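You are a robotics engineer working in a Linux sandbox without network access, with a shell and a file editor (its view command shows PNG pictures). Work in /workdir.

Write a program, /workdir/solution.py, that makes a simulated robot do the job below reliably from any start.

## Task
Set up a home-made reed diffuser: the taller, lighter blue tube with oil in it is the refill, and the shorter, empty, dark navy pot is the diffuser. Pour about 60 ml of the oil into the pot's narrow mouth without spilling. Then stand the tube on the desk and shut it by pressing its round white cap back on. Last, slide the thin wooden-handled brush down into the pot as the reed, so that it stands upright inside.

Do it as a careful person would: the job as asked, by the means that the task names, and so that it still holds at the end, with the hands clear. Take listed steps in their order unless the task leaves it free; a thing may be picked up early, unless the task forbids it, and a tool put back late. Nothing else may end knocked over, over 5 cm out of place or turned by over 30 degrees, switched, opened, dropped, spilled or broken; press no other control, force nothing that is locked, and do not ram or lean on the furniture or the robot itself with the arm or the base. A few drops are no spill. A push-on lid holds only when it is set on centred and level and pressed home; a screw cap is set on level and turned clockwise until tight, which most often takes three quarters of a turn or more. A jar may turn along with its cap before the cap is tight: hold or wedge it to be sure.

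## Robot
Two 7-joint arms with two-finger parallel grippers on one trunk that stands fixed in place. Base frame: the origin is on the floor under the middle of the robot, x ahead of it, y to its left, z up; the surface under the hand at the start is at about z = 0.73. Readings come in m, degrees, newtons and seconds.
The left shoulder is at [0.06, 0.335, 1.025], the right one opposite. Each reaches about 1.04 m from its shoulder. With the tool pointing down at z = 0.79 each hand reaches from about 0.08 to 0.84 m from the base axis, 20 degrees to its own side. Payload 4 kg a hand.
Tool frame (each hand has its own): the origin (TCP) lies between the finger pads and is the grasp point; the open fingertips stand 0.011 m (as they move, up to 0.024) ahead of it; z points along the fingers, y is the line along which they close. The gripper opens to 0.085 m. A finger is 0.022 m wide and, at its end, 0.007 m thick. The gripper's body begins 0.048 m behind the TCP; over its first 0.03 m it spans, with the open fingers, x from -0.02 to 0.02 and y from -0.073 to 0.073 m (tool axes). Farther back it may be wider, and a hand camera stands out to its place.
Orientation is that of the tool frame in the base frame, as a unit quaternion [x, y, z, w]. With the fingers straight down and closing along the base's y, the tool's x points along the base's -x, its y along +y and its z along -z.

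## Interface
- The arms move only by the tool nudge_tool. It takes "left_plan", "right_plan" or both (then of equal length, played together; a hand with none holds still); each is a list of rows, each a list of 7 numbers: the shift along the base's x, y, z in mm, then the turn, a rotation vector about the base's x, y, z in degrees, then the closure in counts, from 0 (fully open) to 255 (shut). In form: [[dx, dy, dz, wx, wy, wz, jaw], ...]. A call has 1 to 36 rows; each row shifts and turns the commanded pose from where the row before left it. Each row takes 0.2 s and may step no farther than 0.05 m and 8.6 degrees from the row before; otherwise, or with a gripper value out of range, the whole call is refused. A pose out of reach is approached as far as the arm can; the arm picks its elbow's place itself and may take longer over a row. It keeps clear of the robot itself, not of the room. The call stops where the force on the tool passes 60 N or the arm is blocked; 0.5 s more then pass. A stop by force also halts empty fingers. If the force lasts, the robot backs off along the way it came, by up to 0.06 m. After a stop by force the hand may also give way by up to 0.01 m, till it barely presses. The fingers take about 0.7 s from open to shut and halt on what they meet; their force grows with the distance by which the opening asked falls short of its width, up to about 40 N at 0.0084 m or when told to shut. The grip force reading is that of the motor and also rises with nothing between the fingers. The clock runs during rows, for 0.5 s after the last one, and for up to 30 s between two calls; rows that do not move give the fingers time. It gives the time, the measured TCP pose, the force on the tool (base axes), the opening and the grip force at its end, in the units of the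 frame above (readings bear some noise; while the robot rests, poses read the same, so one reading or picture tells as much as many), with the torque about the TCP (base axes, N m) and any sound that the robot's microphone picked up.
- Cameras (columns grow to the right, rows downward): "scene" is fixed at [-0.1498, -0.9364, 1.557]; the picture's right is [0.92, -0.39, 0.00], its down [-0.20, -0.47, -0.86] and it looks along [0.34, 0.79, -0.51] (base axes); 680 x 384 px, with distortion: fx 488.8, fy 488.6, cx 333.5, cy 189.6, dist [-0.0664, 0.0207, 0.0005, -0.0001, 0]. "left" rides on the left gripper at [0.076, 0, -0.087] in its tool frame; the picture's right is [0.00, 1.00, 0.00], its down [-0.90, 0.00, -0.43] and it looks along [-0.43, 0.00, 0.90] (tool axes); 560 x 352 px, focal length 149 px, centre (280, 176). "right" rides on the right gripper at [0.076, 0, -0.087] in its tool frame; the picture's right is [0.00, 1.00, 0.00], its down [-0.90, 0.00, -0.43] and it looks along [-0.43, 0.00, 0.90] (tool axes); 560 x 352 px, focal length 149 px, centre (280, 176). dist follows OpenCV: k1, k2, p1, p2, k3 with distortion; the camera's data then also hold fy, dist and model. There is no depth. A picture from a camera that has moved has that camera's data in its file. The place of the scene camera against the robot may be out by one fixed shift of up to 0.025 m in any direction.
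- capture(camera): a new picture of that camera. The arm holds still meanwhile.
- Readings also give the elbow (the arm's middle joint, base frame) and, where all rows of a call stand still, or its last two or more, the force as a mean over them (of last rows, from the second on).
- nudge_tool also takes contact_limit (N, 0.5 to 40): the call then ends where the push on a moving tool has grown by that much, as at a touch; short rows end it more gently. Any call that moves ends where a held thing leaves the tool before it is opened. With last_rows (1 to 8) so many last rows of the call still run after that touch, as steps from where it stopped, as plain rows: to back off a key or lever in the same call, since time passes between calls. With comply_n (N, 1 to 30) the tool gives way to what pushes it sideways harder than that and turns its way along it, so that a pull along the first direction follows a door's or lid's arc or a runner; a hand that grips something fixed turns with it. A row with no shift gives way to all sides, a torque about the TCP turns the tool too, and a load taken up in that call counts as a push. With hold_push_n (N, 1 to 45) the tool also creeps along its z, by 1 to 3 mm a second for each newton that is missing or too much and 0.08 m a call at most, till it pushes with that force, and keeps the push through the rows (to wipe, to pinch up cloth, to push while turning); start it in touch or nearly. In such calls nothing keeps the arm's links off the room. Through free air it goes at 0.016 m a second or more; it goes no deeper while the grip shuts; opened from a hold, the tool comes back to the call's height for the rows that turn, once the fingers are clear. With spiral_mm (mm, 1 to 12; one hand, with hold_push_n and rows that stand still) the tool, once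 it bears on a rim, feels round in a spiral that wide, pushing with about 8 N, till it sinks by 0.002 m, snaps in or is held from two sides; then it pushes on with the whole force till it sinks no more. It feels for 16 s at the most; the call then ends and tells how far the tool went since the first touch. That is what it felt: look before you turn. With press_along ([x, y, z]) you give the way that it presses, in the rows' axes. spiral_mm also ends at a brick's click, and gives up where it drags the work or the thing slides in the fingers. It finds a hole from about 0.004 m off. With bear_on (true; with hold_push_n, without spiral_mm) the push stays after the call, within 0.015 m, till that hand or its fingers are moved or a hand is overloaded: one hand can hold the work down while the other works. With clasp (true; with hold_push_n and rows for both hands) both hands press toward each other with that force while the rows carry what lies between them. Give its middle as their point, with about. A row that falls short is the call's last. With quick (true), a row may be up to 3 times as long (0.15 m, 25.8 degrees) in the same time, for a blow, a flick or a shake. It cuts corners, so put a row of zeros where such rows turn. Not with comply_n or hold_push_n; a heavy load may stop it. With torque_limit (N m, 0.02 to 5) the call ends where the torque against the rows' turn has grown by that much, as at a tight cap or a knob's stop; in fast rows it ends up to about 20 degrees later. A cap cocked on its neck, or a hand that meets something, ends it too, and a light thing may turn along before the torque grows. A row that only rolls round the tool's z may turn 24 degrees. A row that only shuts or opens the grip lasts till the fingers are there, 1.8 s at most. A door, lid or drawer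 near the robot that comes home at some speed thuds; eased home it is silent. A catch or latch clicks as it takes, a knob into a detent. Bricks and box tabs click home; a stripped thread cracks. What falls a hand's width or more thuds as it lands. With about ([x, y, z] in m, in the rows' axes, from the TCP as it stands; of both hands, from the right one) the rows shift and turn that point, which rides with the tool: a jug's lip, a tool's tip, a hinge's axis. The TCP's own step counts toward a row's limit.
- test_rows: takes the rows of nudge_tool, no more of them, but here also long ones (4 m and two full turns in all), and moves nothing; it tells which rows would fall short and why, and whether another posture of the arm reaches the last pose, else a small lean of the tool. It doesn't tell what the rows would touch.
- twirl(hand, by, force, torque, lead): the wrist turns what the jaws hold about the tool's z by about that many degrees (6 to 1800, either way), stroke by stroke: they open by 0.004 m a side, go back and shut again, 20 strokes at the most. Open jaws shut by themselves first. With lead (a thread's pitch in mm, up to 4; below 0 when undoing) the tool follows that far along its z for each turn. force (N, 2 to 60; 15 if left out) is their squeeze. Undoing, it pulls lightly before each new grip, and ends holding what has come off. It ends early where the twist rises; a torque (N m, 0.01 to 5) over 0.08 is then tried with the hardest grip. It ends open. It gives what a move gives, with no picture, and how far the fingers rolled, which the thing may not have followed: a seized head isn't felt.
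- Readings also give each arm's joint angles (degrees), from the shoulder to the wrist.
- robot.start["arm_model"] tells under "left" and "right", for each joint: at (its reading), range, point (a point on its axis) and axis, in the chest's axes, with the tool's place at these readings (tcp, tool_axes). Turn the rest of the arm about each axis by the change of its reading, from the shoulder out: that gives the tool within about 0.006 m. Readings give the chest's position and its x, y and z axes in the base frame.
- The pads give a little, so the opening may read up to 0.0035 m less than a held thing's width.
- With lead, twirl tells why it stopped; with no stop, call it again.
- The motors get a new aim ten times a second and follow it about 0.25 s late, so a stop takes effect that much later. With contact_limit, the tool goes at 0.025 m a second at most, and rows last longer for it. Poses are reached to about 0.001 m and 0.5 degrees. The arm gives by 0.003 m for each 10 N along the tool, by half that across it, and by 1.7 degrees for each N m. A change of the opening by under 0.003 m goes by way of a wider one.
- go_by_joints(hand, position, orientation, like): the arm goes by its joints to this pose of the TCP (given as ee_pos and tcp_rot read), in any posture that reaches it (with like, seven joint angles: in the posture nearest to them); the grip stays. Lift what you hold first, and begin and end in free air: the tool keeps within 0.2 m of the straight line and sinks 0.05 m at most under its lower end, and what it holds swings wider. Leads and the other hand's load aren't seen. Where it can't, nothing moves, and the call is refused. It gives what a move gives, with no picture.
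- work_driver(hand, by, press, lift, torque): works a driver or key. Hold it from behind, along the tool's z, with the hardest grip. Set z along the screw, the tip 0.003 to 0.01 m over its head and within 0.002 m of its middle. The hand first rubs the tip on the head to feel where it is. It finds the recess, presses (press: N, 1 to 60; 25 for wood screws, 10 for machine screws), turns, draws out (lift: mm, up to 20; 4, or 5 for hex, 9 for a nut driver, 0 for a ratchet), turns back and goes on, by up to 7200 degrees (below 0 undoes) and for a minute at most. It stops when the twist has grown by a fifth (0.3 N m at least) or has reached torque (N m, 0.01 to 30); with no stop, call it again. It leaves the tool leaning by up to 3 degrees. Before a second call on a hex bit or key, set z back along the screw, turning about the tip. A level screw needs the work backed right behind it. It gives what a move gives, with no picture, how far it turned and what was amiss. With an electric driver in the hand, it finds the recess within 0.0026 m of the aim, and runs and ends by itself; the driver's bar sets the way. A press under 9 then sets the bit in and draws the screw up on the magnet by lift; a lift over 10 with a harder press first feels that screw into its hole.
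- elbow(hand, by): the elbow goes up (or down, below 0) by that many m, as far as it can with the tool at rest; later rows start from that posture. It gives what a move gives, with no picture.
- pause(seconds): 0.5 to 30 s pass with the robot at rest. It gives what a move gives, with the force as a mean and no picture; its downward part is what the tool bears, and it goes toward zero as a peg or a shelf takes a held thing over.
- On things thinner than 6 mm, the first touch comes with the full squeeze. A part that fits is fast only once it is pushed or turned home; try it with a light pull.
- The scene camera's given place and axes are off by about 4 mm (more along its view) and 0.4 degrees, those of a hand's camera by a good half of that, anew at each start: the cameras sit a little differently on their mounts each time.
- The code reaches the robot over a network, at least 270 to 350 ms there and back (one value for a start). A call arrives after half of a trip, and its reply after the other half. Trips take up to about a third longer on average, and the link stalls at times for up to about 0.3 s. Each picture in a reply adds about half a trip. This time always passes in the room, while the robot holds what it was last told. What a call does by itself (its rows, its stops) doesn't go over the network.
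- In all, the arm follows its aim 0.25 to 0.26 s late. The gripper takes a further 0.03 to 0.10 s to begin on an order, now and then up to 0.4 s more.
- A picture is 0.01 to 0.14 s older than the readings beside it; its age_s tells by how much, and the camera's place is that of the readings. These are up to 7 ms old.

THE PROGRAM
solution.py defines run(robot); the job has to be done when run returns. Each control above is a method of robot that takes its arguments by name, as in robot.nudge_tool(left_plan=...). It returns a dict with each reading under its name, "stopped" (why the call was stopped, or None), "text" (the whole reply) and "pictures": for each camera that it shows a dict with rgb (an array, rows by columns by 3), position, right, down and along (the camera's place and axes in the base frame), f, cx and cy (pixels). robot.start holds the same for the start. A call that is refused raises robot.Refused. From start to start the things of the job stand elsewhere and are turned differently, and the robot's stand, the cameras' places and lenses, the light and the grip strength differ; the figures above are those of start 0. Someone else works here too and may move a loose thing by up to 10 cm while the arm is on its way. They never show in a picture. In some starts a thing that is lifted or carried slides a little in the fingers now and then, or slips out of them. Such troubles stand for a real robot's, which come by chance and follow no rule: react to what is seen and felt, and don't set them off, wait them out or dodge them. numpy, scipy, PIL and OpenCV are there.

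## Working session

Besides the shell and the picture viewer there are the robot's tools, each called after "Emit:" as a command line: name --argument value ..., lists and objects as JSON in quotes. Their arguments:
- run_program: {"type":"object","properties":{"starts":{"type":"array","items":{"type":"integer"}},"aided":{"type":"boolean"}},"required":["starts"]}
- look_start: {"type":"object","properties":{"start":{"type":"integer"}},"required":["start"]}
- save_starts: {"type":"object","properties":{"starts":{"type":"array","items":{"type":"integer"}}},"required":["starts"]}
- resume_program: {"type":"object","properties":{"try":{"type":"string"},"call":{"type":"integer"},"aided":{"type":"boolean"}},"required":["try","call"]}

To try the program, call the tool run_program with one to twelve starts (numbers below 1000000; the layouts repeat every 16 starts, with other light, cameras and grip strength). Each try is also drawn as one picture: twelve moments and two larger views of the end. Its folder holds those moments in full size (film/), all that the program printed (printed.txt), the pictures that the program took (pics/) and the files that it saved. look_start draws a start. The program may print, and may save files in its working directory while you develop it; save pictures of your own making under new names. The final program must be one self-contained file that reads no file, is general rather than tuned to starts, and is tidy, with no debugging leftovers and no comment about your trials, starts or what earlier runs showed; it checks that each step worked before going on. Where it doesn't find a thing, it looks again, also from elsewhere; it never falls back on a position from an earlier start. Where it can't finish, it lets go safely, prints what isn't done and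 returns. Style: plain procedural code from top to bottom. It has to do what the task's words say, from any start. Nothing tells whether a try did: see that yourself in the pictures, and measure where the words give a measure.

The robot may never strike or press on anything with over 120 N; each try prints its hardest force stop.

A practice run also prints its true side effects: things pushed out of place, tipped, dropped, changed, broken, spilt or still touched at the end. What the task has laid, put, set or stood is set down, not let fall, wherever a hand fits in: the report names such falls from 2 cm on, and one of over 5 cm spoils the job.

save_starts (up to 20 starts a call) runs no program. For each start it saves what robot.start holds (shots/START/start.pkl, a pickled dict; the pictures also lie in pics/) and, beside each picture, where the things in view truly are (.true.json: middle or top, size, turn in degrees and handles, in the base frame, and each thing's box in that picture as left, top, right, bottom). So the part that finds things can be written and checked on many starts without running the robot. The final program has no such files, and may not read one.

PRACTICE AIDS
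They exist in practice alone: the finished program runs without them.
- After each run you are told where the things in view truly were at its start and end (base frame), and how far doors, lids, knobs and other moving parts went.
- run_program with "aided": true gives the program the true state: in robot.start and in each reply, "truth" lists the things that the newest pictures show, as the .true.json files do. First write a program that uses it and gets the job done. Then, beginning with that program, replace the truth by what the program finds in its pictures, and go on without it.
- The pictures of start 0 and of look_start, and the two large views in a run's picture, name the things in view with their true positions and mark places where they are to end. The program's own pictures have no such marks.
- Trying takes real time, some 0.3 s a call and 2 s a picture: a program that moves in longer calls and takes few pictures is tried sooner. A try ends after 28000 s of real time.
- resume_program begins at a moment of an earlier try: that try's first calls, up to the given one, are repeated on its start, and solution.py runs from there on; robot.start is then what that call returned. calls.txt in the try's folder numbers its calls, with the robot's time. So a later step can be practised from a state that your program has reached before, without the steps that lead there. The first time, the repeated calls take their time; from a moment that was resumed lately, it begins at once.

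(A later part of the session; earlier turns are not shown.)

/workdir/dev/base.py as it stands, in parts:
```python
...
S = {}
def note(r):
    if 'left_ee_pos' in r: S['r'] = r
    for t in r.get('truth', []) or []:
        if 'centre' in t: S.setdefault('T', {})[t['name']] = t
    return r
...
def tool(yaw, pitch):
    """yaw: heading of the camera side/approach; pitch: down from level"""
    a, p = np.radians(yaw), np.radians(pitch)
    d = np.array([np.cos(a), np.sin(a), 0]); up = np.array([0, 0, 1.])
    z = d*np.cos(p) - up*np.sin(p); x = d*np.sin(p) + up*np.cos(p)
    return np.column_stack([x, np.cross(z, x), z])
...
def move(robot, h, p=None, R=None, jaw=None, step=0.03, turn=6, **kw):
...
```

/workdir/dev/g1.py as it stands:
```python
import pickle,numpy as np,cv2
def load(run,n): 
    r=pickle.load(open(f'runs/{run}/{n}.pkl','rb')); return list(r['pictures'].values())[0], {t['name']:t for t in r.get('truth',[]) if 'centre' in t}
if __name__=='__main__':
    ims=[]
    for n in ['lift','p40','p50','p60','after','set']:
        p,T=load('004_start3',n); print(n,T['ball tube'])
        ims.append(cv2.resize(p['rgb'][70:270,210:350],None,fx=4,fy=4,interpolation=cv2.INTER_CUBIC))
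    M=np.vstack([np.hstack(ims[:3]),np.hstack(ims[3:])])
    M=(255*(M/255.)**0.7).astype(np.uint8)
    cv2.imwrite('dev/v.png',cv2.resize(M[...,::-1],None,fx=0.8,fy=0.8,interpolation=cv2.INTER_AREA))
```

```bash
cd /workdir && cat dev/e5.py && cat dev/k2.py && ls runs/*/ | head -150 && python -c "
import pickle,pprint
d=pickle.load(open('shots/3/start.pkl','rb'));pprint.pprint(d['arm_model'],width=200,compact=True);print(d.keys())"
```

```text
def extra(r): print('     ', r['right_ee_pos'], [l[:150] for l in r['text'].split('\n') if not l.startswith(('left', 'right_e', 'right_t', 'right_j', 'right j', 'right_w', 'right_g', 'chest', 'time', 'stopped in'))], [k for k in r if not k.startswith(('left','right','chest'))])
def tr(n): t = S['T'][n]; print('   TRUE', n, t['centre'], t['yaw'], t['tilt'], t['foot_top_z'])
def run(robot):
    note(robot.start)
    T = S['T']
    tube = np.array(T['ball tube']['centre']); pot = np.array(T['brush pot']['centre'])
    move(robot, 'left', [0.35, 0.5, 1.05], step=0.05)
    cap = np.array(T['ball tube cap']['centre']); D = tool(135, 90)
    move(robot, 'right', [cap[0], cap[1], 0.93], D)
    move(robot, 'right', [cap[0], cap[1], 0.79], D); snap(robot, 'right', 'cap0'); cap = np.array(T['ball tube cap']['centre'])
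    move(robot, 'right', [cap[0], cap[1], 0.755], D, step=0.01); move(robot, 'right', [cap[0], cap[1], 0.755], D)
    move(robot, 'right', jaw=255); snap(robot, 'right', 'cap1')
    move(robot, 'right', [cap[0], cap[1], 0.92], D)
    tube = np.array(T['ball tube']['centre'])
    move(robot, 'right', [tube[0], tube[1], 0.92], D)
    for k, off in enumerate((0.005, 0.003, 0.002, 0.0)):
        x, y = tube[0] + off, tube[1]
        move(robot, 'right', [x, y, 0.902], D, step=0.008); move(robot, 'right', [x, y, 0.902], D)
        r = move(robot, 'right', [x, y, 0.867], D, step=0.001, contact_limit=4); extra(r)
        snap(robot, 'right', 'cap3%d' % k); tr('ball tube'); tr('ball tube cap')
    for n in (10, 20, 35):
        r = note(robot.nudge_tool(right_plan=[[0, 0, 0, 0, 0, 0, 255]]*10, hold_push_n=n)); extra(r); print(r['right_wrist_force'])
        snap(robot, 'right', 'cap4%d' % n); tr('ball tube'); tr('ball tube cap')
    p = pose('right')[0]
    move(robot, 'right', p + [0, 0, 0.02], D, step=0.003); r = note(robot.pause(seconds=1)); extra(r); snap(robot, 'right', 'cap5'); tr('ball tube'); tr('ball tube cap')
    r = move(robot, 'right', p - [0, 0, 0.01], D, step=0.001, contact_limit=4); extra(r)
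    move(robot, 'right', jaw=0)
    move(robot, 'right', p + [0, 0, 0.08], D); snap(robot, 'right', 'cap6')
    br = np.array(T['dusting brush']['centre']); D = tool(90, 90); g = br + [0, 0.04, 0]; g[2] = 0.756
    move(robot, 'right', g + [0, 0, 0.2], D)
    move(robot, 'right', g + [0, 0, 0.04], D, jaw=140); snap(robot, 'right', 'b0')
    r = move(robot, 'right', g - [0, 0, 0.01], D, step=0.002, contact_limit=4); extra(r)
    g[2] = pose('right')[0][2] + 0.0035
    move(robot, 'right', g, D)
    r = move(robot, 'right', jaw=255); extra(r); snap(robot, 'right', 'b1'); tr('dusting brush')
    move(robot, 'right', g + [0, 0, 0.2], D); snap(robot, 'right', 'b2'); tr('dusting brush')
    H = tool(90, 0)
    move(robot, 'right', [pot[0], pot[1]-0.1, 1.0], H); snap(robot, 'right', 'b3'); tr('dusting brush')
    move(robot, 'right', [pot[0], pot[1]-0.02, 1.0], H); snap(robot, 'right', 'b4'); tr('dusting brush')
    move(robot, 'right', [pot[0], pot[1]-0.02, 0.90], H, step=0.005, contact_limit=4); snap(robot, 'right', 'b5'); tr('dusting brush')
    r = move(robot, 'right', [pot[0], pot[1]-0.02, 0.86], H, step=0.002, contact_limit=3); extra(r); snap(robot, 'right', 'b6'); tr('dusting brush')
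    move(robot, 'right', jaw=80)
    move(robot, 'right', pose('right')[0] - [0, 0.08, 0], H); snap(robot, 'right', 'b7'); tr('dusting brush')
import pickle,numpy as np,cv2
from scipy.spatial.transform import Rotation as Rot
w=0.085
B=[(0,s*(w/2+.004),.004,.012) for s in(1,-1)]+[(0,s*(w/2+.01),-.02,.015) for s in(1,-1)]+[(0,s*(w/2+.013),-.045,.02) for s in(1,-1)]+[(0,s*.045,-.075,.026) for s in(1,-1)]+[(0,0,-.08,.03),(0,0,-.11,.04),(0,0,-.15,.047),(0,0,-.2,.048),(0,0,-.25,.048),(0,0,-.31,.06),(.082,0,-.1,.032),(-.05,0,-.11,.032),(.06,.025,-.18,.03),(.06,-.025,-.18,.03)]
out=[]
for s,h in ((16,'right'),(0,'right'),(9,'left'),(10,'left')):
    d=pickle.load(open(f'shots/{s}/start.pkl','rb'));p=d['pictures']['scene'];im=cv2.resize((255*(p['rgb'][...,::-1]/255)**.6).astype(np.uint8),None,fx=3,fy=3)
    R=Rot.from_quat(d[h+'_tcp_rot']).as_matrix();U=[]
    for b in B:
        v=np.array(d[h+'_ee_pos'])+R@b[:3]-p['position'];z=v@p['along'];u=np.array([v@p['right'],v@p['down']])/z;r2=u@u;u=u*(1+p['dist'][0]*r2+p['dist'][1]*r2*r2)*p['f']+[p['cx'],p['cy']]
        cv2.circle(im,tuple((u*3).astype(int)),int(3*b[3]*p['f']/z),(0,255,0),1);U.append(u*3)
    U=np.array(U);x0,y0=np.maximum(U.min(0)-110,0).astype(int);x1,y1=(U.max(0)+110).astype(int);c=im[y0:y1,x0:x1]
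    out.append(cv2.resize(c,(int(c.shape[1]*520/c.shape[0]),520)))
cv2.imwrite('dev/v.png',np.hstack(out))
runs/002_start0/:
a.pkl
calls.txt
film
film.png
pics
printed.txt
solution.py

runs/003_start0/:
a.pkl
b.pkl
c.pkl
calls.txt
d.pkl
e.pkl
film
film.png
pics
printed.txt
solution.py

runs/004_start3/:
after.pkl
at.pkl
calls.txt
film
film.png
grip.pkl
lift.pkl
open.pkl
p40.pkl
p50.pkl
p60.pkl
pics
pre.pkl
printed.txt
s40.pkl
s50.pkl
s60.pkl
set.pkl
solution.py

runs/005_start3/:
after.pkl
calls.txt
cap0.pkl
cap1.pkl
cap2.pkl
cap3.pkl
cap4.pkl
film
film.png
grip.pkl
h0.pkl
h1.pkl
h2.pkl
p40.pkl
p56.pkl
p64.pkl
p71.pkl
pics
pot.pkl
printed.txt
set.pkl
solution.py

runs/006_start3/:
calls.txt
film
film.png
pics
printed.txt
solution.py
x.pkl

runs/007_start3/:
calls.txt
film
film.png
pics
printed.txt
solution.py
x.pkl

runs/008_start19/:
b0.pkl
b1.pkl
b2.pkl
b3.pkl
b4.pkl
b5.pkl
b6.pkl
b7.pkl
calls.txt
cap0.pkl
cap1.pkl
cap30.pkl
cap31.pkl
cap32.pkl
cap33.pkl
cap410.pkl
cap420.pkl
cap435.pkl
cap5.pkl
cap6.pkl
film
film.png
pics
printed.txt
solution.py

runs/009_start10/:
at.pkl
calls.txt
film
film.png
grip.pkl
lift.pkl
pics
pre.pkl
printed.txt
solution.py

runs/011_start10/:
calls.txt
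film
film.png
pics
printed.txt
solution.py
x.pkl
{'left': {'at': [7.18, 11.54, -19.2, 74.37, 3.78, 94.7, 154.32],
          'axis': [[0.0, 0.0, -1.0], [0.1249, 0.9922, 0.0], [0.1985, -0.025, 0.9798], [0.4377, 0.8967, -0.0658], [0.898, -0.4323, 0.0821], [0.4337, 0.901, 0.0], [0.0, -0.0001, -1.0]],
          'point': [[0.06, 0.33, -0.1284], [0.0607, 0.3353, 0.0], [0.1032, 0.3364, 0.2061], [0.1422, 0.3254, 0.4127], [0.3266, 0.2296, 0.4302], [0.4216, 0.1837, 0.4389], [0.4216, 0.1835, 0.2714]],
          'range': [[-175.0, 175.0], [-126.0, 126.0], [-175.0, 175.0], [2.0, 145.0], [-175.0, 175.0], [-117.0, 117.0], [-175.0, 175.0]],
          'slides': [False, False, False, False, False, False, False],
          'tcp': [0.4216, 0.1835, 0.1294],
          'tool_axes': [[-1.0, 0.0004, 0.0], [0.0004, 1.0, -0.0001], [0.0, -0.0001, -1.0]]},
 'right': {'at': [30.76, 5.92, -3.81, 76.73, 0.4, 97.36, 145.47],
           'axis': [[0.0, 0.0, 1.0], [-0.5114, 0.8593, 0.0], [-0.0887, -0.0528, -0.9947], [-0.5672, 0.8236, 0.0069], [-0.8173, -0.5618, -0.1282], [-0.5664, 0.8241, 0.0], [0.0, 0.0, 1.0]],
           'point': [[0.06, -0.33, -0.1284], [0.0628, -0.3346, 0.0], [0.0847, -0.329, 0.2093], [0.0997, -0.3126, 0.4186], [0.2664, -0.1903, 0.4453], [0.3529, -0.1307, 0.4589],
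                     [0.3528, -0.1305, 0.2914]],
           'range': [[-175.0, 175.0], [-126.0, 126.0], [-175.0, 175.0], [2.0, 145.0], [-175.0, 175.0], [-117.0, 117.0], [-175.0, 175.0]],
           'slides': [False, False, False, False, False, False, False],
           'tcp': [0.3528, -0.1305, 0.1494],
           'tool_axes': [[-1.0, 0.0005, 0.0], [0.0005, 1.0, 0.0], [0.0, 0.0, -1.0]]}}
dict_keys(['stopped', 'text', 'time_s', 'left_ee_pos', 'left_tcp_rot', 'left_wrist_force', 'left_ft_torque', 'left_grip_width', 'left_grip_force', 'left_joint angles', 'left_elbow', 'right_ee_pos', 'right_tcp_rot', 'right_wrist_force', 'right_ft_torque', 'right_grip_width', 'right_grip_force', 'right_joint angles', 'right_elbow', 'chest position', 'chest axes', 'pictures', 'arm_model'])
```

```bash
cd /workdir && python dev/g1.py
```

```text
lift {'name': 'ball tube', 'centre': [0.484, -0.063, 0.857], 'size': [0.049, 0.049, 0.135], 'yaw': -47.0, 'tilt': 0, 'foot_top_z': [0.789, 0.925]}
p40 {'name': 'ball tube', 'centre': [0.393, 0.125, 0.832], 'size': [0.049, 0.049, 0.135], 'yaw': -43.0, 'tilt': 38, 'foot_top_z': [0.757, 0.906]}
p50 {'name': 'ball tube', 'centre': [0.393, 0.121, 0.834], 'size': [0.049, 0.049, 0.135], 'yaw': -39.0, 'tilt': 47, 'foot_top_z': [0.764, 0.905]}
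p60 {'name': 'ball tube', 'centre': [0.393, 0.117, 0.841], 'size': [0.049, 0.049, 0.135], 'yaw': -33.0, 'tilt': 57, 'foot_top_z': [0.776, 0.907]}
after {'name': 'ball tube', 'centre': [0.485, 0.038, 0.856], 'size': [0.049, 0.049, 0.135], 'yaw': -50.0, 'tilt': 3, 'foot_top_z': [0.787, 0.925]}
set {'name': 'ball tube', 'centre': [0.485, -0.063, 0.798], 'size': [0.049, 0.049, 0.135], 'yaw': -50.0, 'tilt': 3, 'foot_top_z': [0.73, 0.867]}
```

View /workdir/start0/pics/000_scene.png

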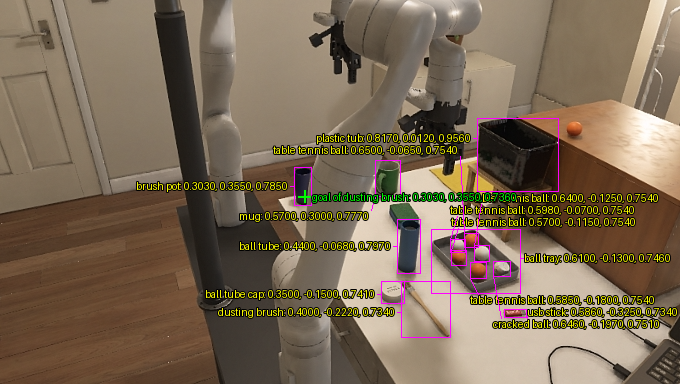

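View /workdir/dev/v.png

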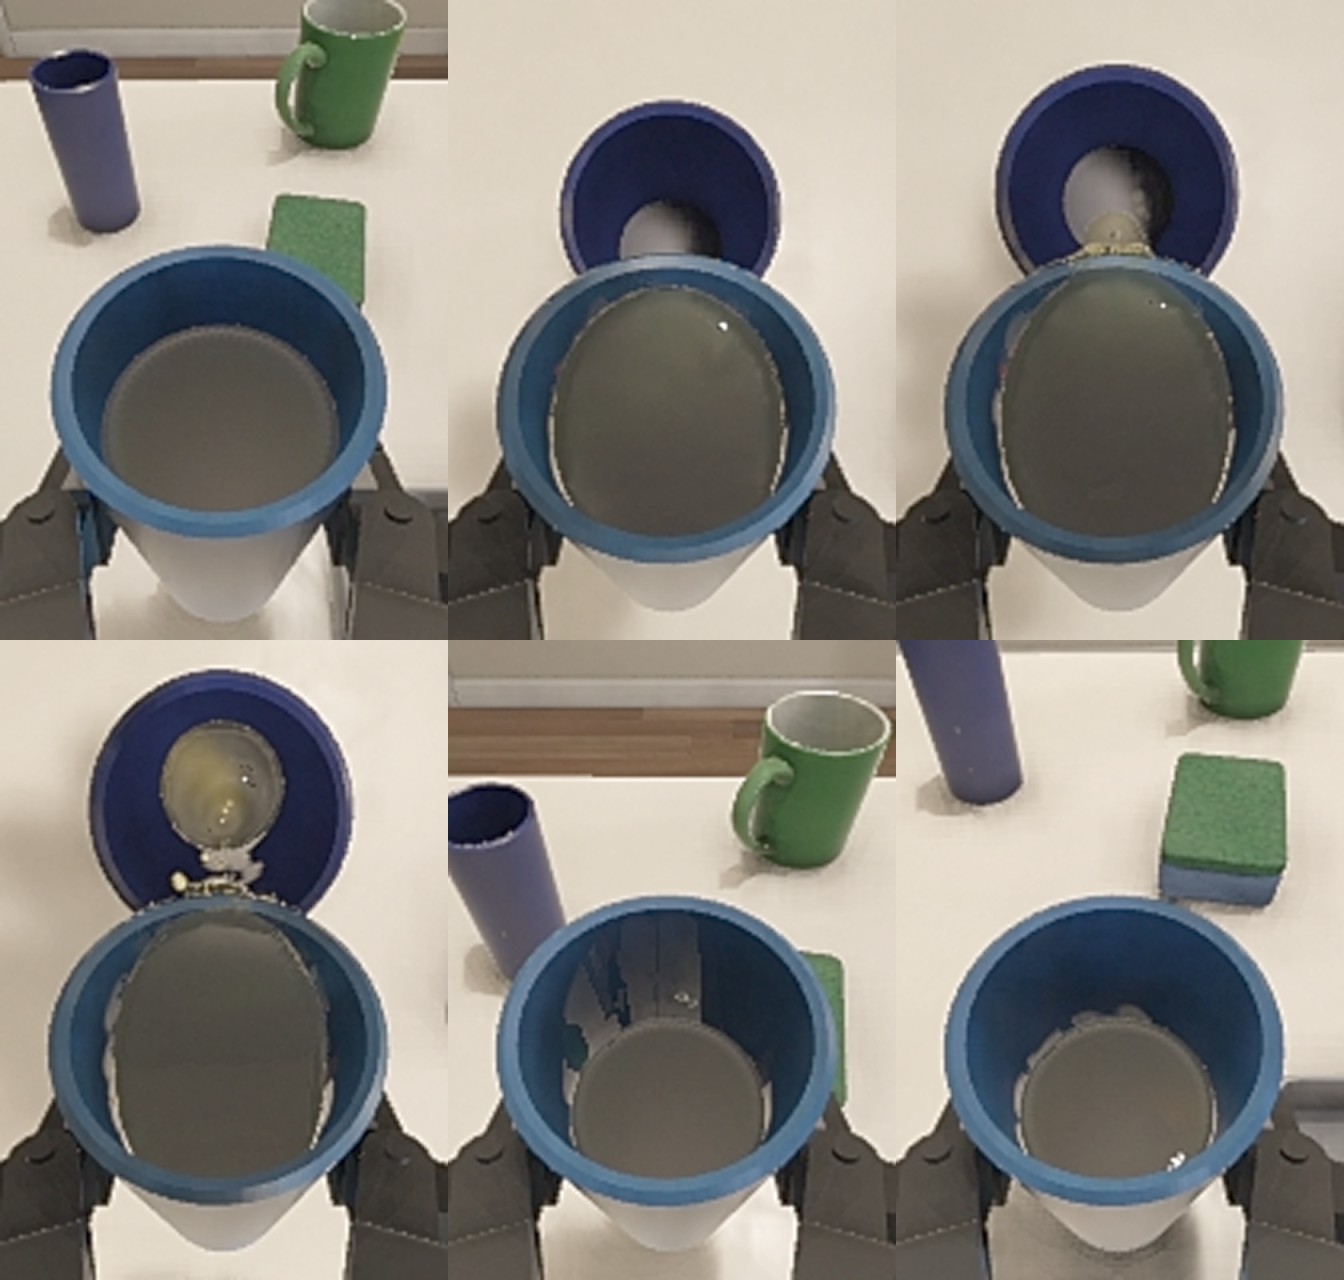

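```bash
cd /workdir && cat > dev/g2.py <<'E'
import sys; sys.path.insert(0,'dev')
from g1 import *
ims=[]
for run,n in [('008_start19',k) for k in ('cap0','cap1','cap33','cap6','b1','b2','b3','b4','b6','b7')]:
    p,T=load(run,n)
    ims.append(cv2.resize(p['rgb'][110:352,205:355],None,fx=2,fy=2,interpolation=cv2.INTER_CUBIC))
M=np.vstack([np.hstack(ims[:5]),np.hstack(ims[5:])])
cv2.imwrite('dev/v.png',M[...,::-1])
E
python dev/g2.py; grep -n "TRUE" runs/008_start19/printed.txt | tail -12
```

```text
44:   TRUE ball tube cap [0.485, -0.063, 0.868] -180.0 0 [0.857, 0.879]
47:   TRUE ball tube [0.485, -0.063, 0.798] -46.0 1 [0.73, 0.865]
48:   TRUE ball tube cap [0.485, -0.062, 0.868] -180.0 0 [0.857, 0.879]
51:   TRUE ball tube [0.482, -0.064, 0.802] -46.0 1 [0.733, 0.87]
52:   TRUE ball tube cap [0.483, -0.064, 0.872] -179.0 1 [0.86, 0.884]
66:   TRUE dusting brush [0.401, -0.222, 0.734] 180.0 89 [0.729, 0.739]
68:   TRUE dusting brush [0.397, -0.224, 0.935] 180.0 89 [0.928, 0.941]
70:   TRUE dusting brush [0.393, 0.119, 0.962] -170.0 1 [0.863, 1.06]
72:   TRUE dusting brush [0.392, 0.197, 0.959] -169.0 1 [0.861, 1.057]
74:   TRUE dusting brush [0.391, 0.197, 0.86] -169.0 2 [0.762, 0.958]
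78:   TRUE dusting brush [0.391, 0.196, 0.834] -169.0 1 [0.736, 0.932]
81:   TRUE dusting brush [0.393, 0.18, 0.828] -170.0 21 [0.735, 0.921]
```

View /workdir/dev/v.png

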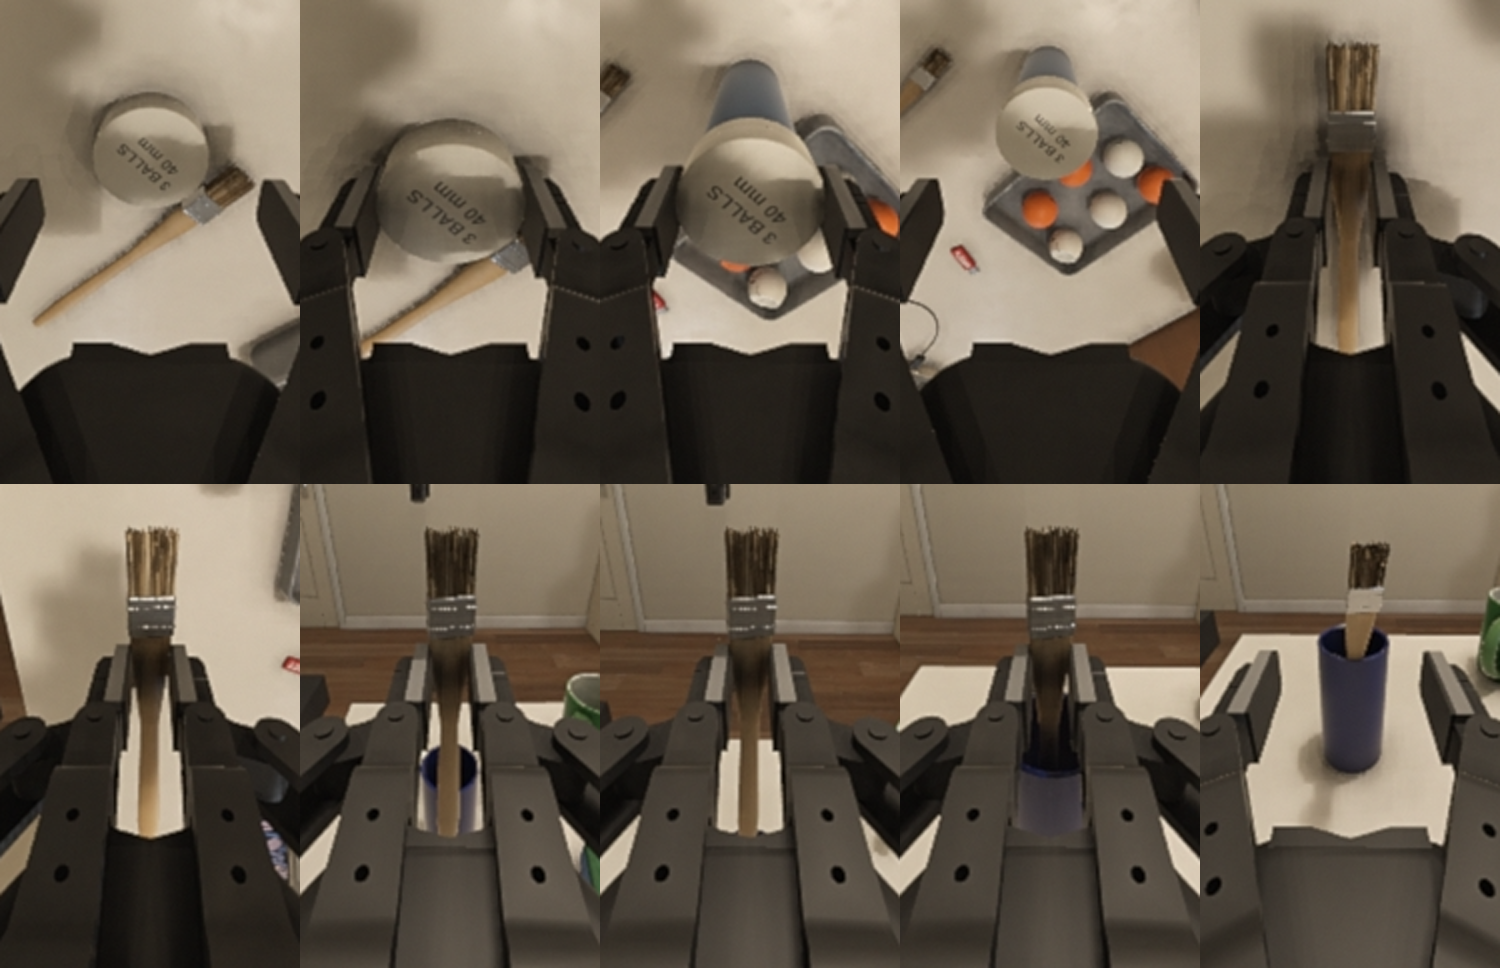

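```bash
cd /workdir
cat > dev/e7.py <<'E'
def shot(robot, name):
    r = robot.capture(camera='right'); note(r)
    pickle.dump(dict(pictures=r['pictures'], truth=r.get('truth'), now=S['r'], hand='right'), open(name + '.pkl', 'wb'))
def run(robot):
    note(robot.start)
    T = S['T']
    move(robot, 'left', [0.35, 0.55, 1.1], step=0.05)
    D = tool(90, 90)
    move(robot, 'right', [0.4, -0.15, 1.05], D, turn=8)
    for n, key, views in (('tube', 'ball tube', [(0, -.076, 1.0), (0.05, -0.076, .89), (0, 0, .89), (0, -.076, .89), (0, -.076, .85)]),
                     ('pot', 'brush pot', [(0, -.076, .96), (0.05, -0.076, .89), (0, 0, .89), (0, -.076, .89), (0, -.076, .83)]),
                     ('cap', 'ball tube cap', [(0, -.076, .92), (0, 0, .84), (0, -.076, .80), (0, 0, .79)]),
                     ('brush', 'dusting brush', [(0, 0, .92), (0, -.03, .80)])):
        for k, (x, y, z) in enumerate(views):
            c = np.array(T[key]['centre'])
            move(robot, 'right', [c[0] + x, c[1] + y, z], D); shot(robot, '%s%d' % (n, k))
        move(robot, 'right', [c[0] + x, c[1] + y, 0.95], D)
E
cat dev/base.py dev/e7.py > solution.py
```

```text
(no output)
```

Emit:
run_program --starts '[2,14,7]' --aided true

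```text
start 2: the program ran to its end; ended at 49 s after 38 calls; force stops 0; side effects: none; picture: runs/012_start2/film.png
truly, at the start (base frame, m): ball tube middle [0.437, -0.057, 0.797], turned -86.0 degrees; brush pot middle [0.485, 0.196, 0.785], turned -75.0 degrees; dusting brush middle [0.45, -0.222, 0.734], turned -180.0 degrees; brush pot top [0.485, 0.196, 0.736], turned -75.0 degrees; ball tube cap middle [0.4, -0.15, 0.741], turned 180.0 degrees; table tennis ball middle [0.62, -0.115, 0.754], turned -15.0 degrees; table tennis ball middle [0.635, -0.18, 0.754], turned 179.0 degrees; sponge middle [0.595, 0.13, 0.746]
truly, at the end (base frame, m): ball tube middle [0.437, -0.057, 0.797], turned -86.0 degrees; brush pot middle [0.485, 0.196, 0.785], turned -75.0 degrees; dusting brush middle [0.45, -0.222, 0.734], turned -180.0 degrees; brush pot top [0.485, 0.196, 0.736], turned -75.0 degrees; ball tube cap middle [0.4, -0.15, 0.741], turned 180.0 degrees; table tennis ball middle [0.635, -0.18, 0.754], turned 179.0 degrees; table tennis ball middle [0.62, -0.115, 0.754], turned -15.0 degrees; usb stick middle [0.636, -0.325, 0.734], turned -110.0 degrees; cracked ball middle [0.696, -0.197, 0.751], turned -83.0 degrees; ball tray middle [0.66, -0.13, 0.746], turned 180.0 degrees; table tennis ball middle [0.648, -0.07, 0.754], turned -112.0 degrees; table tennis ball middle [0.69, -0.125, 0.754], turned 82.0 degrees; table tennis ball middle [0.7, -0.065, 0.754], turned 151.0 degrees
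21.9, -33.8, 92.0, 12.7, 70.1, 50.4] w 0.0853 F [1.1, 0.3, 0.7] []
move right t 10.8 err mm [-0.8  0.3 -1.6] deg 0.26 q [5.9, 34.8, -29.2, 94.5, 19.5, 56.1, 48.3] w 0.0853 F [0.0, 0.0, 0.5] []
move right t 12.8 err mm [ 0.7  0.2 -0.2] deg 0.5 q [16.9, 33.8, -29.1, 95.8, 19.4, 55.0, 36.9] w 0.0853 F [1.0, 0.4, 0.3] []
move right t 14.8 err mm [1.7 0.9 2.9] deg 0.16 q [6.6, 29.5, -30.0, 102.8, 18.2, 52.4, 45.4] w 0.0853 F [0.2, -0.4, 0.1] []
move right t 16.4 err mm [-1.2 -0.5 -1.8] deg 0.16 q [8.5, 33.4, -27.6, 106.4, 21.2, 45.3, 42.6] w 0.0853 F [-0.6, 0.4, 1.0] []
move right t 18.5 err mm [ 1.7 -2.5 -0.1] deg 0.26 q [4.6, 24.8, -31.9, 97.9, 14.8, 61.4, 48.7] w 0.0853 F [0.6, 0.9, 0.5] []
move right t 21.1 err mm [-2.7  3.7  1.4] deg 0.36 q [36.5, 50.1, -28.3, 49.0, 21.1, 85.1, 32.4] w 0.0853 F [-0.4, -0.7, -0.1] []
move right t 23.1 err mm [ 1.2  0.8 -0.9] deg 0.62 q [34.4, 58.2, -26.8, 45.4, 22.5, 80.1, 37.1] w 0.0853 F [0.2, 0.8, 1.0] []
move right t 25.1 err mm [ 1.5 -3.2 -1.6] deg 0.41 q [44.0, 61.5, -25.3, 37.3, 22.5, 84.0, 30.6] w 0.0853 F [-0.5, -0.3, -0.3] []
move right t 27.1 err mm [-1.4  1.8  0.4] deg 0.3 q [36.0, 52.5, -26.4, 57.4, 21.8, 74.5, 31.2] w 0.0853 F [-0.4, 0.0, -0.3] []
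move right t 28.9 err mm [-0.5  0.1  0.8] deg 0.23 q [34.9, 56.2, -27.0, 62.0, 24.0, 67.0, 29.6] w 0.0853 F [-0.5, -0.7, 0.6] []
move right t 31.0 err mm [-1.6 -1.   0.1] deg 0.41 q [35.5, 49.6, -28.2, 52.3, 21.0, 82.0, 32.1] w 0.0853 F [0.1, -0.1, -0.3] []
move right t 34.3 err mm [ 0.3  0.8 -1.4] deg 0.23 q [-9.7, 19.3, -34.0, 113.3, 13.8, 51.2, 58.6] w 0.0853 F [0.8, -0.1, -0.6] []
move right t 36.5 err mm [ 0.2 -2.  -1.4] deg 0.3 q [7.2, 30.8, -28.3, 114.5, 22.5, 40.0, 40.5] w 0.0853 F [0.1, -0.2, -0.9] []
move right t 38.3 err mm [0.  0.8 2.4] deg 0.16 q [-1.6, 32.8, -25.3, 121.7, 26.8, 30.9, 46.6] w 0.0853 F [-0.3, 0.1, -0.5] []
move right t 40.1 err mm [-1.1  0.2 -1.2] deg 0.27 q [11.3, 36.5, -23.2, 116.9, 26.6, 31.9, 36.6] w 0.0853 F [0.3, 0.5, 0.3] []
move right t 42.5 err mm [ 0.6 -0.5  2.3] deg 0.65 q [1.0, 19.9, -34.4, 104.9, 12.5, 58.9, 49.3] w 0.0853 F [0.7, 0.1, 0.8] []
move right t 44.2 err mm [ 0.9  1.1 -2.6] deg 0.16 q [-7.1, 25.0, -31.1, 104.6, 15.6, 54.6, 59.1] w 0.0853 F [-0.3, 0.5, -0.5] []
move right t 46.5 err mm [ 1.3 -1.8  0.9] deg 0.32 q [-6.0, 36.1, -23.9, 113.8, 24.6, 35.0, 56.0] w 0.0853 F [0.5, 0.6, 0.3] []
move right t 48.7 err mm [-0.6  2.7  1.5] deg 0.36 q [-12.8, 21.2, -32.7, 102.9, 13.2, 59.5, 65.4] w 0.0853 F [-0.1, 0.0, -0.6] []

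start 14: the program ran to its end; ended at 46 s after 38 calls; force stops 0; side effects: none; picture: runs/012_start14/film.png
truly, at the start (base frame, m): ball tube middle [0.489, -0.12, 0.797], turned -121.0 degrees; brush pot middle [0.347, 0.058, 0.785], turned -38.0 degrees; dusting brush middle [0.4, -0.222, 0.734], turned -180.0 degrees; brush pot top [0.347, 0.058, 0.736], turned -38.0 degrees; plastic tub middle [0.817, 0.012, 0.956], turned 180.0 degrees; sponge middle [0.545, 0.13, 0.746]; table tennis ball middle [0.598, -0.07, 0.754], turned -112.0 degrees; table tennis ball middle [0.65, -0.065, 0.754], turned 151.0 degrees; wooden riser middle [0.817, 0.012, 0.809], turned 180.0 degrees; table tennis ball middle [0.57, -0.115, 0.754], turned -15.0 degrees; table tennis ball middle [0.64, -0.125, 0.754], turned 82.0 degrees; ball tray middle [0.61, -0.13, 0.746], turned 180.0 degrees; mug middle [0.57, 0.3, 0.777], turned -140.0 degrees; table tennis ball middle [0.585, -0.18, 0.754], turned 179.0 degrees; cracked ball middle [0.646, -0.197, 0.751], turned -83.0 degrees; ball tube cap middle [0.35, -0.15, 0.741], turned 180.0 degrees
truly, at the end (base frame, m): ball tube middle [0.489, -0.12, 0.797], turned -121.0 degrees; brush pot middle [0.347, 0.058, 0.785], turned -38.0 degrees; dusting brush middle [0.4, -0.222, 0.734], turned -180.0 degrees; brush pot top [0.347, 0.058, 0.736], turned -38.0 degrees; ball tube cap middle [0.35, -0.15, 0.741], turned 180.0 degrees; table tennis ball middle [0.585, -0.18, 0.754], turned 179.0 degrees; usb stick middle [0.586, -0.325, 0.734], turned -110.0 degrees; table tennis ball middle [0.57, -0.115, 0.754], turned -15.0 degrees; cracked ball middle [0.646, -0.197, 0.751], turned -83.0 degrees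; ball tray middle [0.61, -0.13, 0.746], turned 180.0 degrees; table tennis ball middle [0.598, -0.07, 0.754], turned -112.0 degrees; table tennis ball middle [0.64, -0.125, 0.754], turned 82.0 degrees; table tennis ball middle [0.65, -0.065, 0.754], turned 151.0 degrees
.2, -0.4, 0.7] []
move right t 11.2 err mm [2.5 1.  0.9] deg 0.11 q [164.9, -42.6, 131.2, 90.0, 34.7, 63.6, 48.0] w 0.0851 F [0.4, -0.4, 0.8] []
move right t 13.2 err mm [-0.6  0.4  1.2] deg 0.36 q [171.8, -41.1, 127.7, 95.3, 36.1, 61.6, 35.0] w 0.0851 F [-0.1, 0.2, 0.4] []
move right t 15.1 err mm [-1.   1.1 -1.1] deg 0.32 q [160.6, -38.7, 126.1, 101.3, 36.2, 58.9, 41.8] w 0.0851 F [0.1, 0.6, 0.6] []
move right t 16.7 err mm [ 0.   1.5 -1.4] deg 0.36 q [162.7, -42.8, 128.7, 103.0, 40.4, 54.9, 38.5] w 0.0851 F [0.0, 1.0, 0.1] []
move right t 18.7 err mm [ 1.2 -2.6  1.4] deg 0.18 q [157.8, -34.4, 121.8, 95.3, 31.2, 68.1, 46.4] w 0.0851 F [0.4, 0.1, 0.2] []
move right t 21.4 err mm [  6.9 -11.8  -1.4] deg 0.52 q [175.3, -49.4, 90.5, 100.7, 50.0, 82.2, -3.2] w 0.0851 F [0.6, 0.2, -0.5] []
move right t 22.9 err mm [-36.7 -11.4  61.7] deg 0.98 q [175.2, -52.5, 88.4, 100.9, 53.1, 83.7, -5.3] w 0.0851 F [0.9, -0.3, 0.0] []
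move right t 24.4 err mm [ 13.8 -86.4  61.2] deg 0.89 q [175.3, -50.6, 90.8, 100.8, 51.5, 81.7, -3.5] w 0.0851 F [0.4, 0.2, 0.8] []
move right t 25.9 err mm [13.7 -9.2 57.7] deg 0.95 q [175.5, -50.9, 91.1, 101.0, 51.8, 81.4, -3.7] w 0.0851 F [0.6, 0.0, 0.5] []
move right t 27.3 err mm [ 13.9 -10.7 107.7] deg 1.49 q [175.2, -52.3, 90.7, 102.7, 53.8, 80.6, -5.7] w 0.0851 F [-0.7, 0.2, 0.6] []
move right t 28.8 err mm [ 13.1  -9.6 -11.5] deg 1.49 q [175.4, -52.2, 90.7, 102.6, 53.7, 80.7, -5.8] w 0.0851 F [0.3, -0.2, -0.4] []
move right t 31.0 err mm [ 5.1 -0.3  0.3] deg 0.44 q [140.4, -54.8, 76.7, 122.5, 53.4, 80.9, 5.8] w 0.0851 F [0.1, 0.3, 0.2] []
move right t 33.1 err mm [-4.2  1.2  0.5] deg 0.48 q [160.0, -58.8, 93.0, 124.6, 64.5, 71.1, -9.5] w 0.0851 F [-0.4, 0.0, 0.0] []
move right t 35.0 err mm [ 0.4 -1.3  2.2] deg 0.57 q [147.0, -62.7, 95.3, 133.1, 72.9, 67.7, -5.5] w 0.0851 F [-0.2, -0.3, -0.3] []
move right t 36.9 err mm [-0.1  0.  -4.8] deg 0.36 q [162.5, -64.4, 100.5, 127.1, 74.3, 67.2, -14.0] w 0.0851 F [-0.4, 0.3, 0.1] []
move right t 39.4 err mm [ 1.3 -0.2  2.4] deg 0.11 q [153.9, -50.8, 78.7, 114.4, 50.1, 83.0, 0.3] w 0.0851 F [0.9, -0.6, 0.2] []
move right t 41.0 err mm [ 1.7  0.5 -1.3] deg 0.18 q [143.7, -58.0, 80.4, 115.1, 57.0, 84.5, 10.0] w 0.0851 F [1.2, -0.8, 0.2] []
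move right t 43.3 err mm [-3.   2.5  1.8] deg 0.26 q [143.1, -68.3, 93.2, 125.6, 73.7, 75.3, 4.0] w 0.0851 F [0.4, -0.4, -0.1] []
move right t 45.5 err mm [ 0.3 -3.   1.8] deg 0.37 q [136.4, -55.5, 75.5, 113.6, 53.1, 87.5, 16.2] w 0.0851 F [-0.3, -0.2, 0.0] []

start 7: the program ran to its end; ended at 51 s after 38 calls; force stops 0; side effects: none; picture: runs/012_start7/film.png
truly, at the start (base frame, m): ball tube middle [0.447, -0.066, 0.797], turned -112.0 degrees; brush pot middle [0.481, 0.093, 0.785], turned -67.0 degrees; dusting brush middle [0.45, -0.222, 0.734], turned -180.0 degrees; brush pot top [0.481, 0.093, 0.736], turned -67.0 degrees; sponge middle [0.595, 0.13, 0.746]; ball tube cap middle [0.4, -0.15, 0.741], turned 180.0 degrees; table tennis ball middle [0.648, -0.07, 0.754], turned -112.0 degrees; mug middle [0.62, 0.3, 0.777], turned -140.0 degrees; table tennis ball middle [0.635, -0.18, 0.754], turned 179.0 degrees; table tennis ball middle [0.62, -0.115, 0.754], turned -15.0 degrees; table tennis ball middle [0.7, -0.065, 0.754], turned 151.0 degrees; plastic tub middle [0.867, 0.012, 0.956], turned 180.0 degrees
truly, at the end (base frame, m): ball tube middle [0.447, -0.066, 0.797], turned -112.0 degrees; brush pot middle [0.481, 0.093, 0.785], turned -67.0 degrees; dusting brush middle [0.45, -0.222, 0.734], turned -180.0 degrees; ball tube cap middle [0.4, -0.15, 0.741], turned 180.0 degrees; table tennis ball middle [0.635, -0.18, 0.754], turned 179.0 degrees; usb stick middle [0.636, -0.325, 0.734], turned -110.0 degrees; table tennis ball middle [0.62, -0.115, 0.754], turned -15.0 degrees; cracked ball middle [0.696, -0.197, 0.751], turned -83.0 degrees; ball tray middle [0.66, -0.13, 0.746], turned 180.0 degrees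; table tennis ball middle [0.648, -0.07, 0.754], turned -112.0 degrees; table tennis ball middle [0.69, -0.125, 0.754], turned 82.0 degrees; table tennis ball middle [0.7, -0.065, 0.754], turned 151.0 degrees
.6, 16.8, 70.7, 48.2] w 0.0851 F [0.3, 0.9, -0.1] []
move right t 12.8 err mm [2.  4.1 0.6] deg 0.44 q [0.2, 37.8, -37.7, 92.3, 25.9, 59.0, 44.7] w 0.0851 F [-0.1, -0.5, -0.3] []
move right t 15.4 err mm [ 1.5 -1.   0.4] deg 0.16 q [10.4, 36.5, -37.3, 94.5, 25.2, 57.7, 33.8] w 0.0851 F [-0.3, 0.4, -0.3] []
move right t 17.2 err mm [-0.3 -0.8  0.4] deg 0.23 q [-0.4, 32.2, -38.4, 102.3, 24.1, 53.8, 41.7] w 0.0851 F [-0.5, -1.0, -0.4] []
move right t 18.9 err mm [-2.3  1.  -0.5] deg 0.23 q [2.1, 35.8, -35.5, 105.2, 27.3, 47.8, 38.6] w 0.0851 F [-0.2, -0.1, 0.1] []
move right t 20.9 err mm [ 1.3 -1.8 -0.1] deg 0.36 q [-2.4, 27.5, -40.7, 96.8, 19.9, 62.9, 46.0] w 0.0851 F [0.1, -0.4, 0.4] []
move right t 23.0 err mm [ 0.8  2.1 -0.2] deg 0.3 q [20.7, 41.4, -37.3, 70.4, 24.5, 76.1, 33.0] w 0.0851 F [-0.1, 0.0, -0.4] []
move right t 24.8 err mm [-0.9  0.8  1.2] deg 0.32 q [20.1, 49.4, -34.8, 67.6, 27.3, 70.8, 36.3] w 0.0851 F [-0.6, -0.2, -0.1] []
move right t 26.7 err mm [ 0.2 -2.1  0.3] deg 0.36 q [29.2, 50.9, -35.0, 64.8, 28.0, 72.2, 27.4] w 0.0851 F [-0.4, -1.2, 0.2] []
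move right t 28.5 err mm [ 0.6  1.2 -0.3] deg 0.2 q [20.3, 45.2, -36.1, 77.4, 27.1, 66.0, 31.0] w 0.0851 F [0.3, -0.8, -0.6] []
move right t 30.1 err mm [ 0.2 -0.8 -2.7] deg 0.2 q [21.1, 49.3, -33.6, 81.8, 29.7, 57.8, 28.8] w 0.0851 F [0.0, -0.3, 0.3] []
move right t 32.4 err mm [ 0.  -0.9  1.2] deg 0.16 q [19.6, 41.5, -38.2, 72.3, 25.1, 74.2, 32.7] w 0.0851 F [-0.5, 0.3, 0.5] []
move right t 35.0 err mm [ 2.4  1.6 -1. ] deg 0.44 q [-15.5, 21.6, -42.3, 112.5, 18.1, 52.7, 53.7] w 0.0851 F [0.2, 0.0, -0.2] []
move right t 37.0 err mm [-2.9  0.4 -2.1] deg 0.47 q [2.8, 32.8, -35.5, 114.4, 28.2, 41.9, 34.4] w 0.0851 F [-0.2, -0.3, 0.8] []
move right t 38.8 err mm [ 0.5 -1.4  1.8] deg 0.26 q [-6.6, 34.3, -31.8, 121.8, 33.7, 32.4, 40.2] w 0.0851 F [-0.6, -1.2, 0.5] []
move right t 40.6 err mm [-1.3 -1.5  0.8] deg 0.35 q [7.0, 37.5, -29.5, 117.1, 33.4, 33.6, 30.0] w 0.0851 F [-1.1, -0.1, -0.4] []
move right t 43.2 err mm [0.9 1.7 1.8] deg 0.16 q [-4.1, 22.0, -42.7, 104.5, 16.9, 59.9, 44.9] w 0.0851 F [0.0, -0.2, -0.1] []
move right t 45.5 err mm [-0.6  0.5 -1.6] deg 0.16 q [-14.0, 27.2, -41.2, 104.5, 21.1, 56.1, 54.0] w 0.0851 F [0.2, 0.0, -0.3] []
move right t 48.5 err mm [-1.4  2.1  0.8] deg 0.16 q [-10.2, 37.8, -31.4, 113.9, 32.2, 37.2, 47.8] w 0.0851 F [0.3, 0.6, 0.1] []
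move right t 50.9 err mm [ 3.1 -2.4 -2.1] deg 0.2 q [-19.9, 24.1, -42.1, 102.5, 18.2, 60.4, 61.2] w 0.0851 F [-0.2, 0.5, 0.5] []
```

```bash
ls /workdir/runs
```

```text
002_start0
003_start0
004_start3
005_start3
006_start3
007_start3
008_start19
009_start10
011_start10
012_start14
012_start2
012_start7
```

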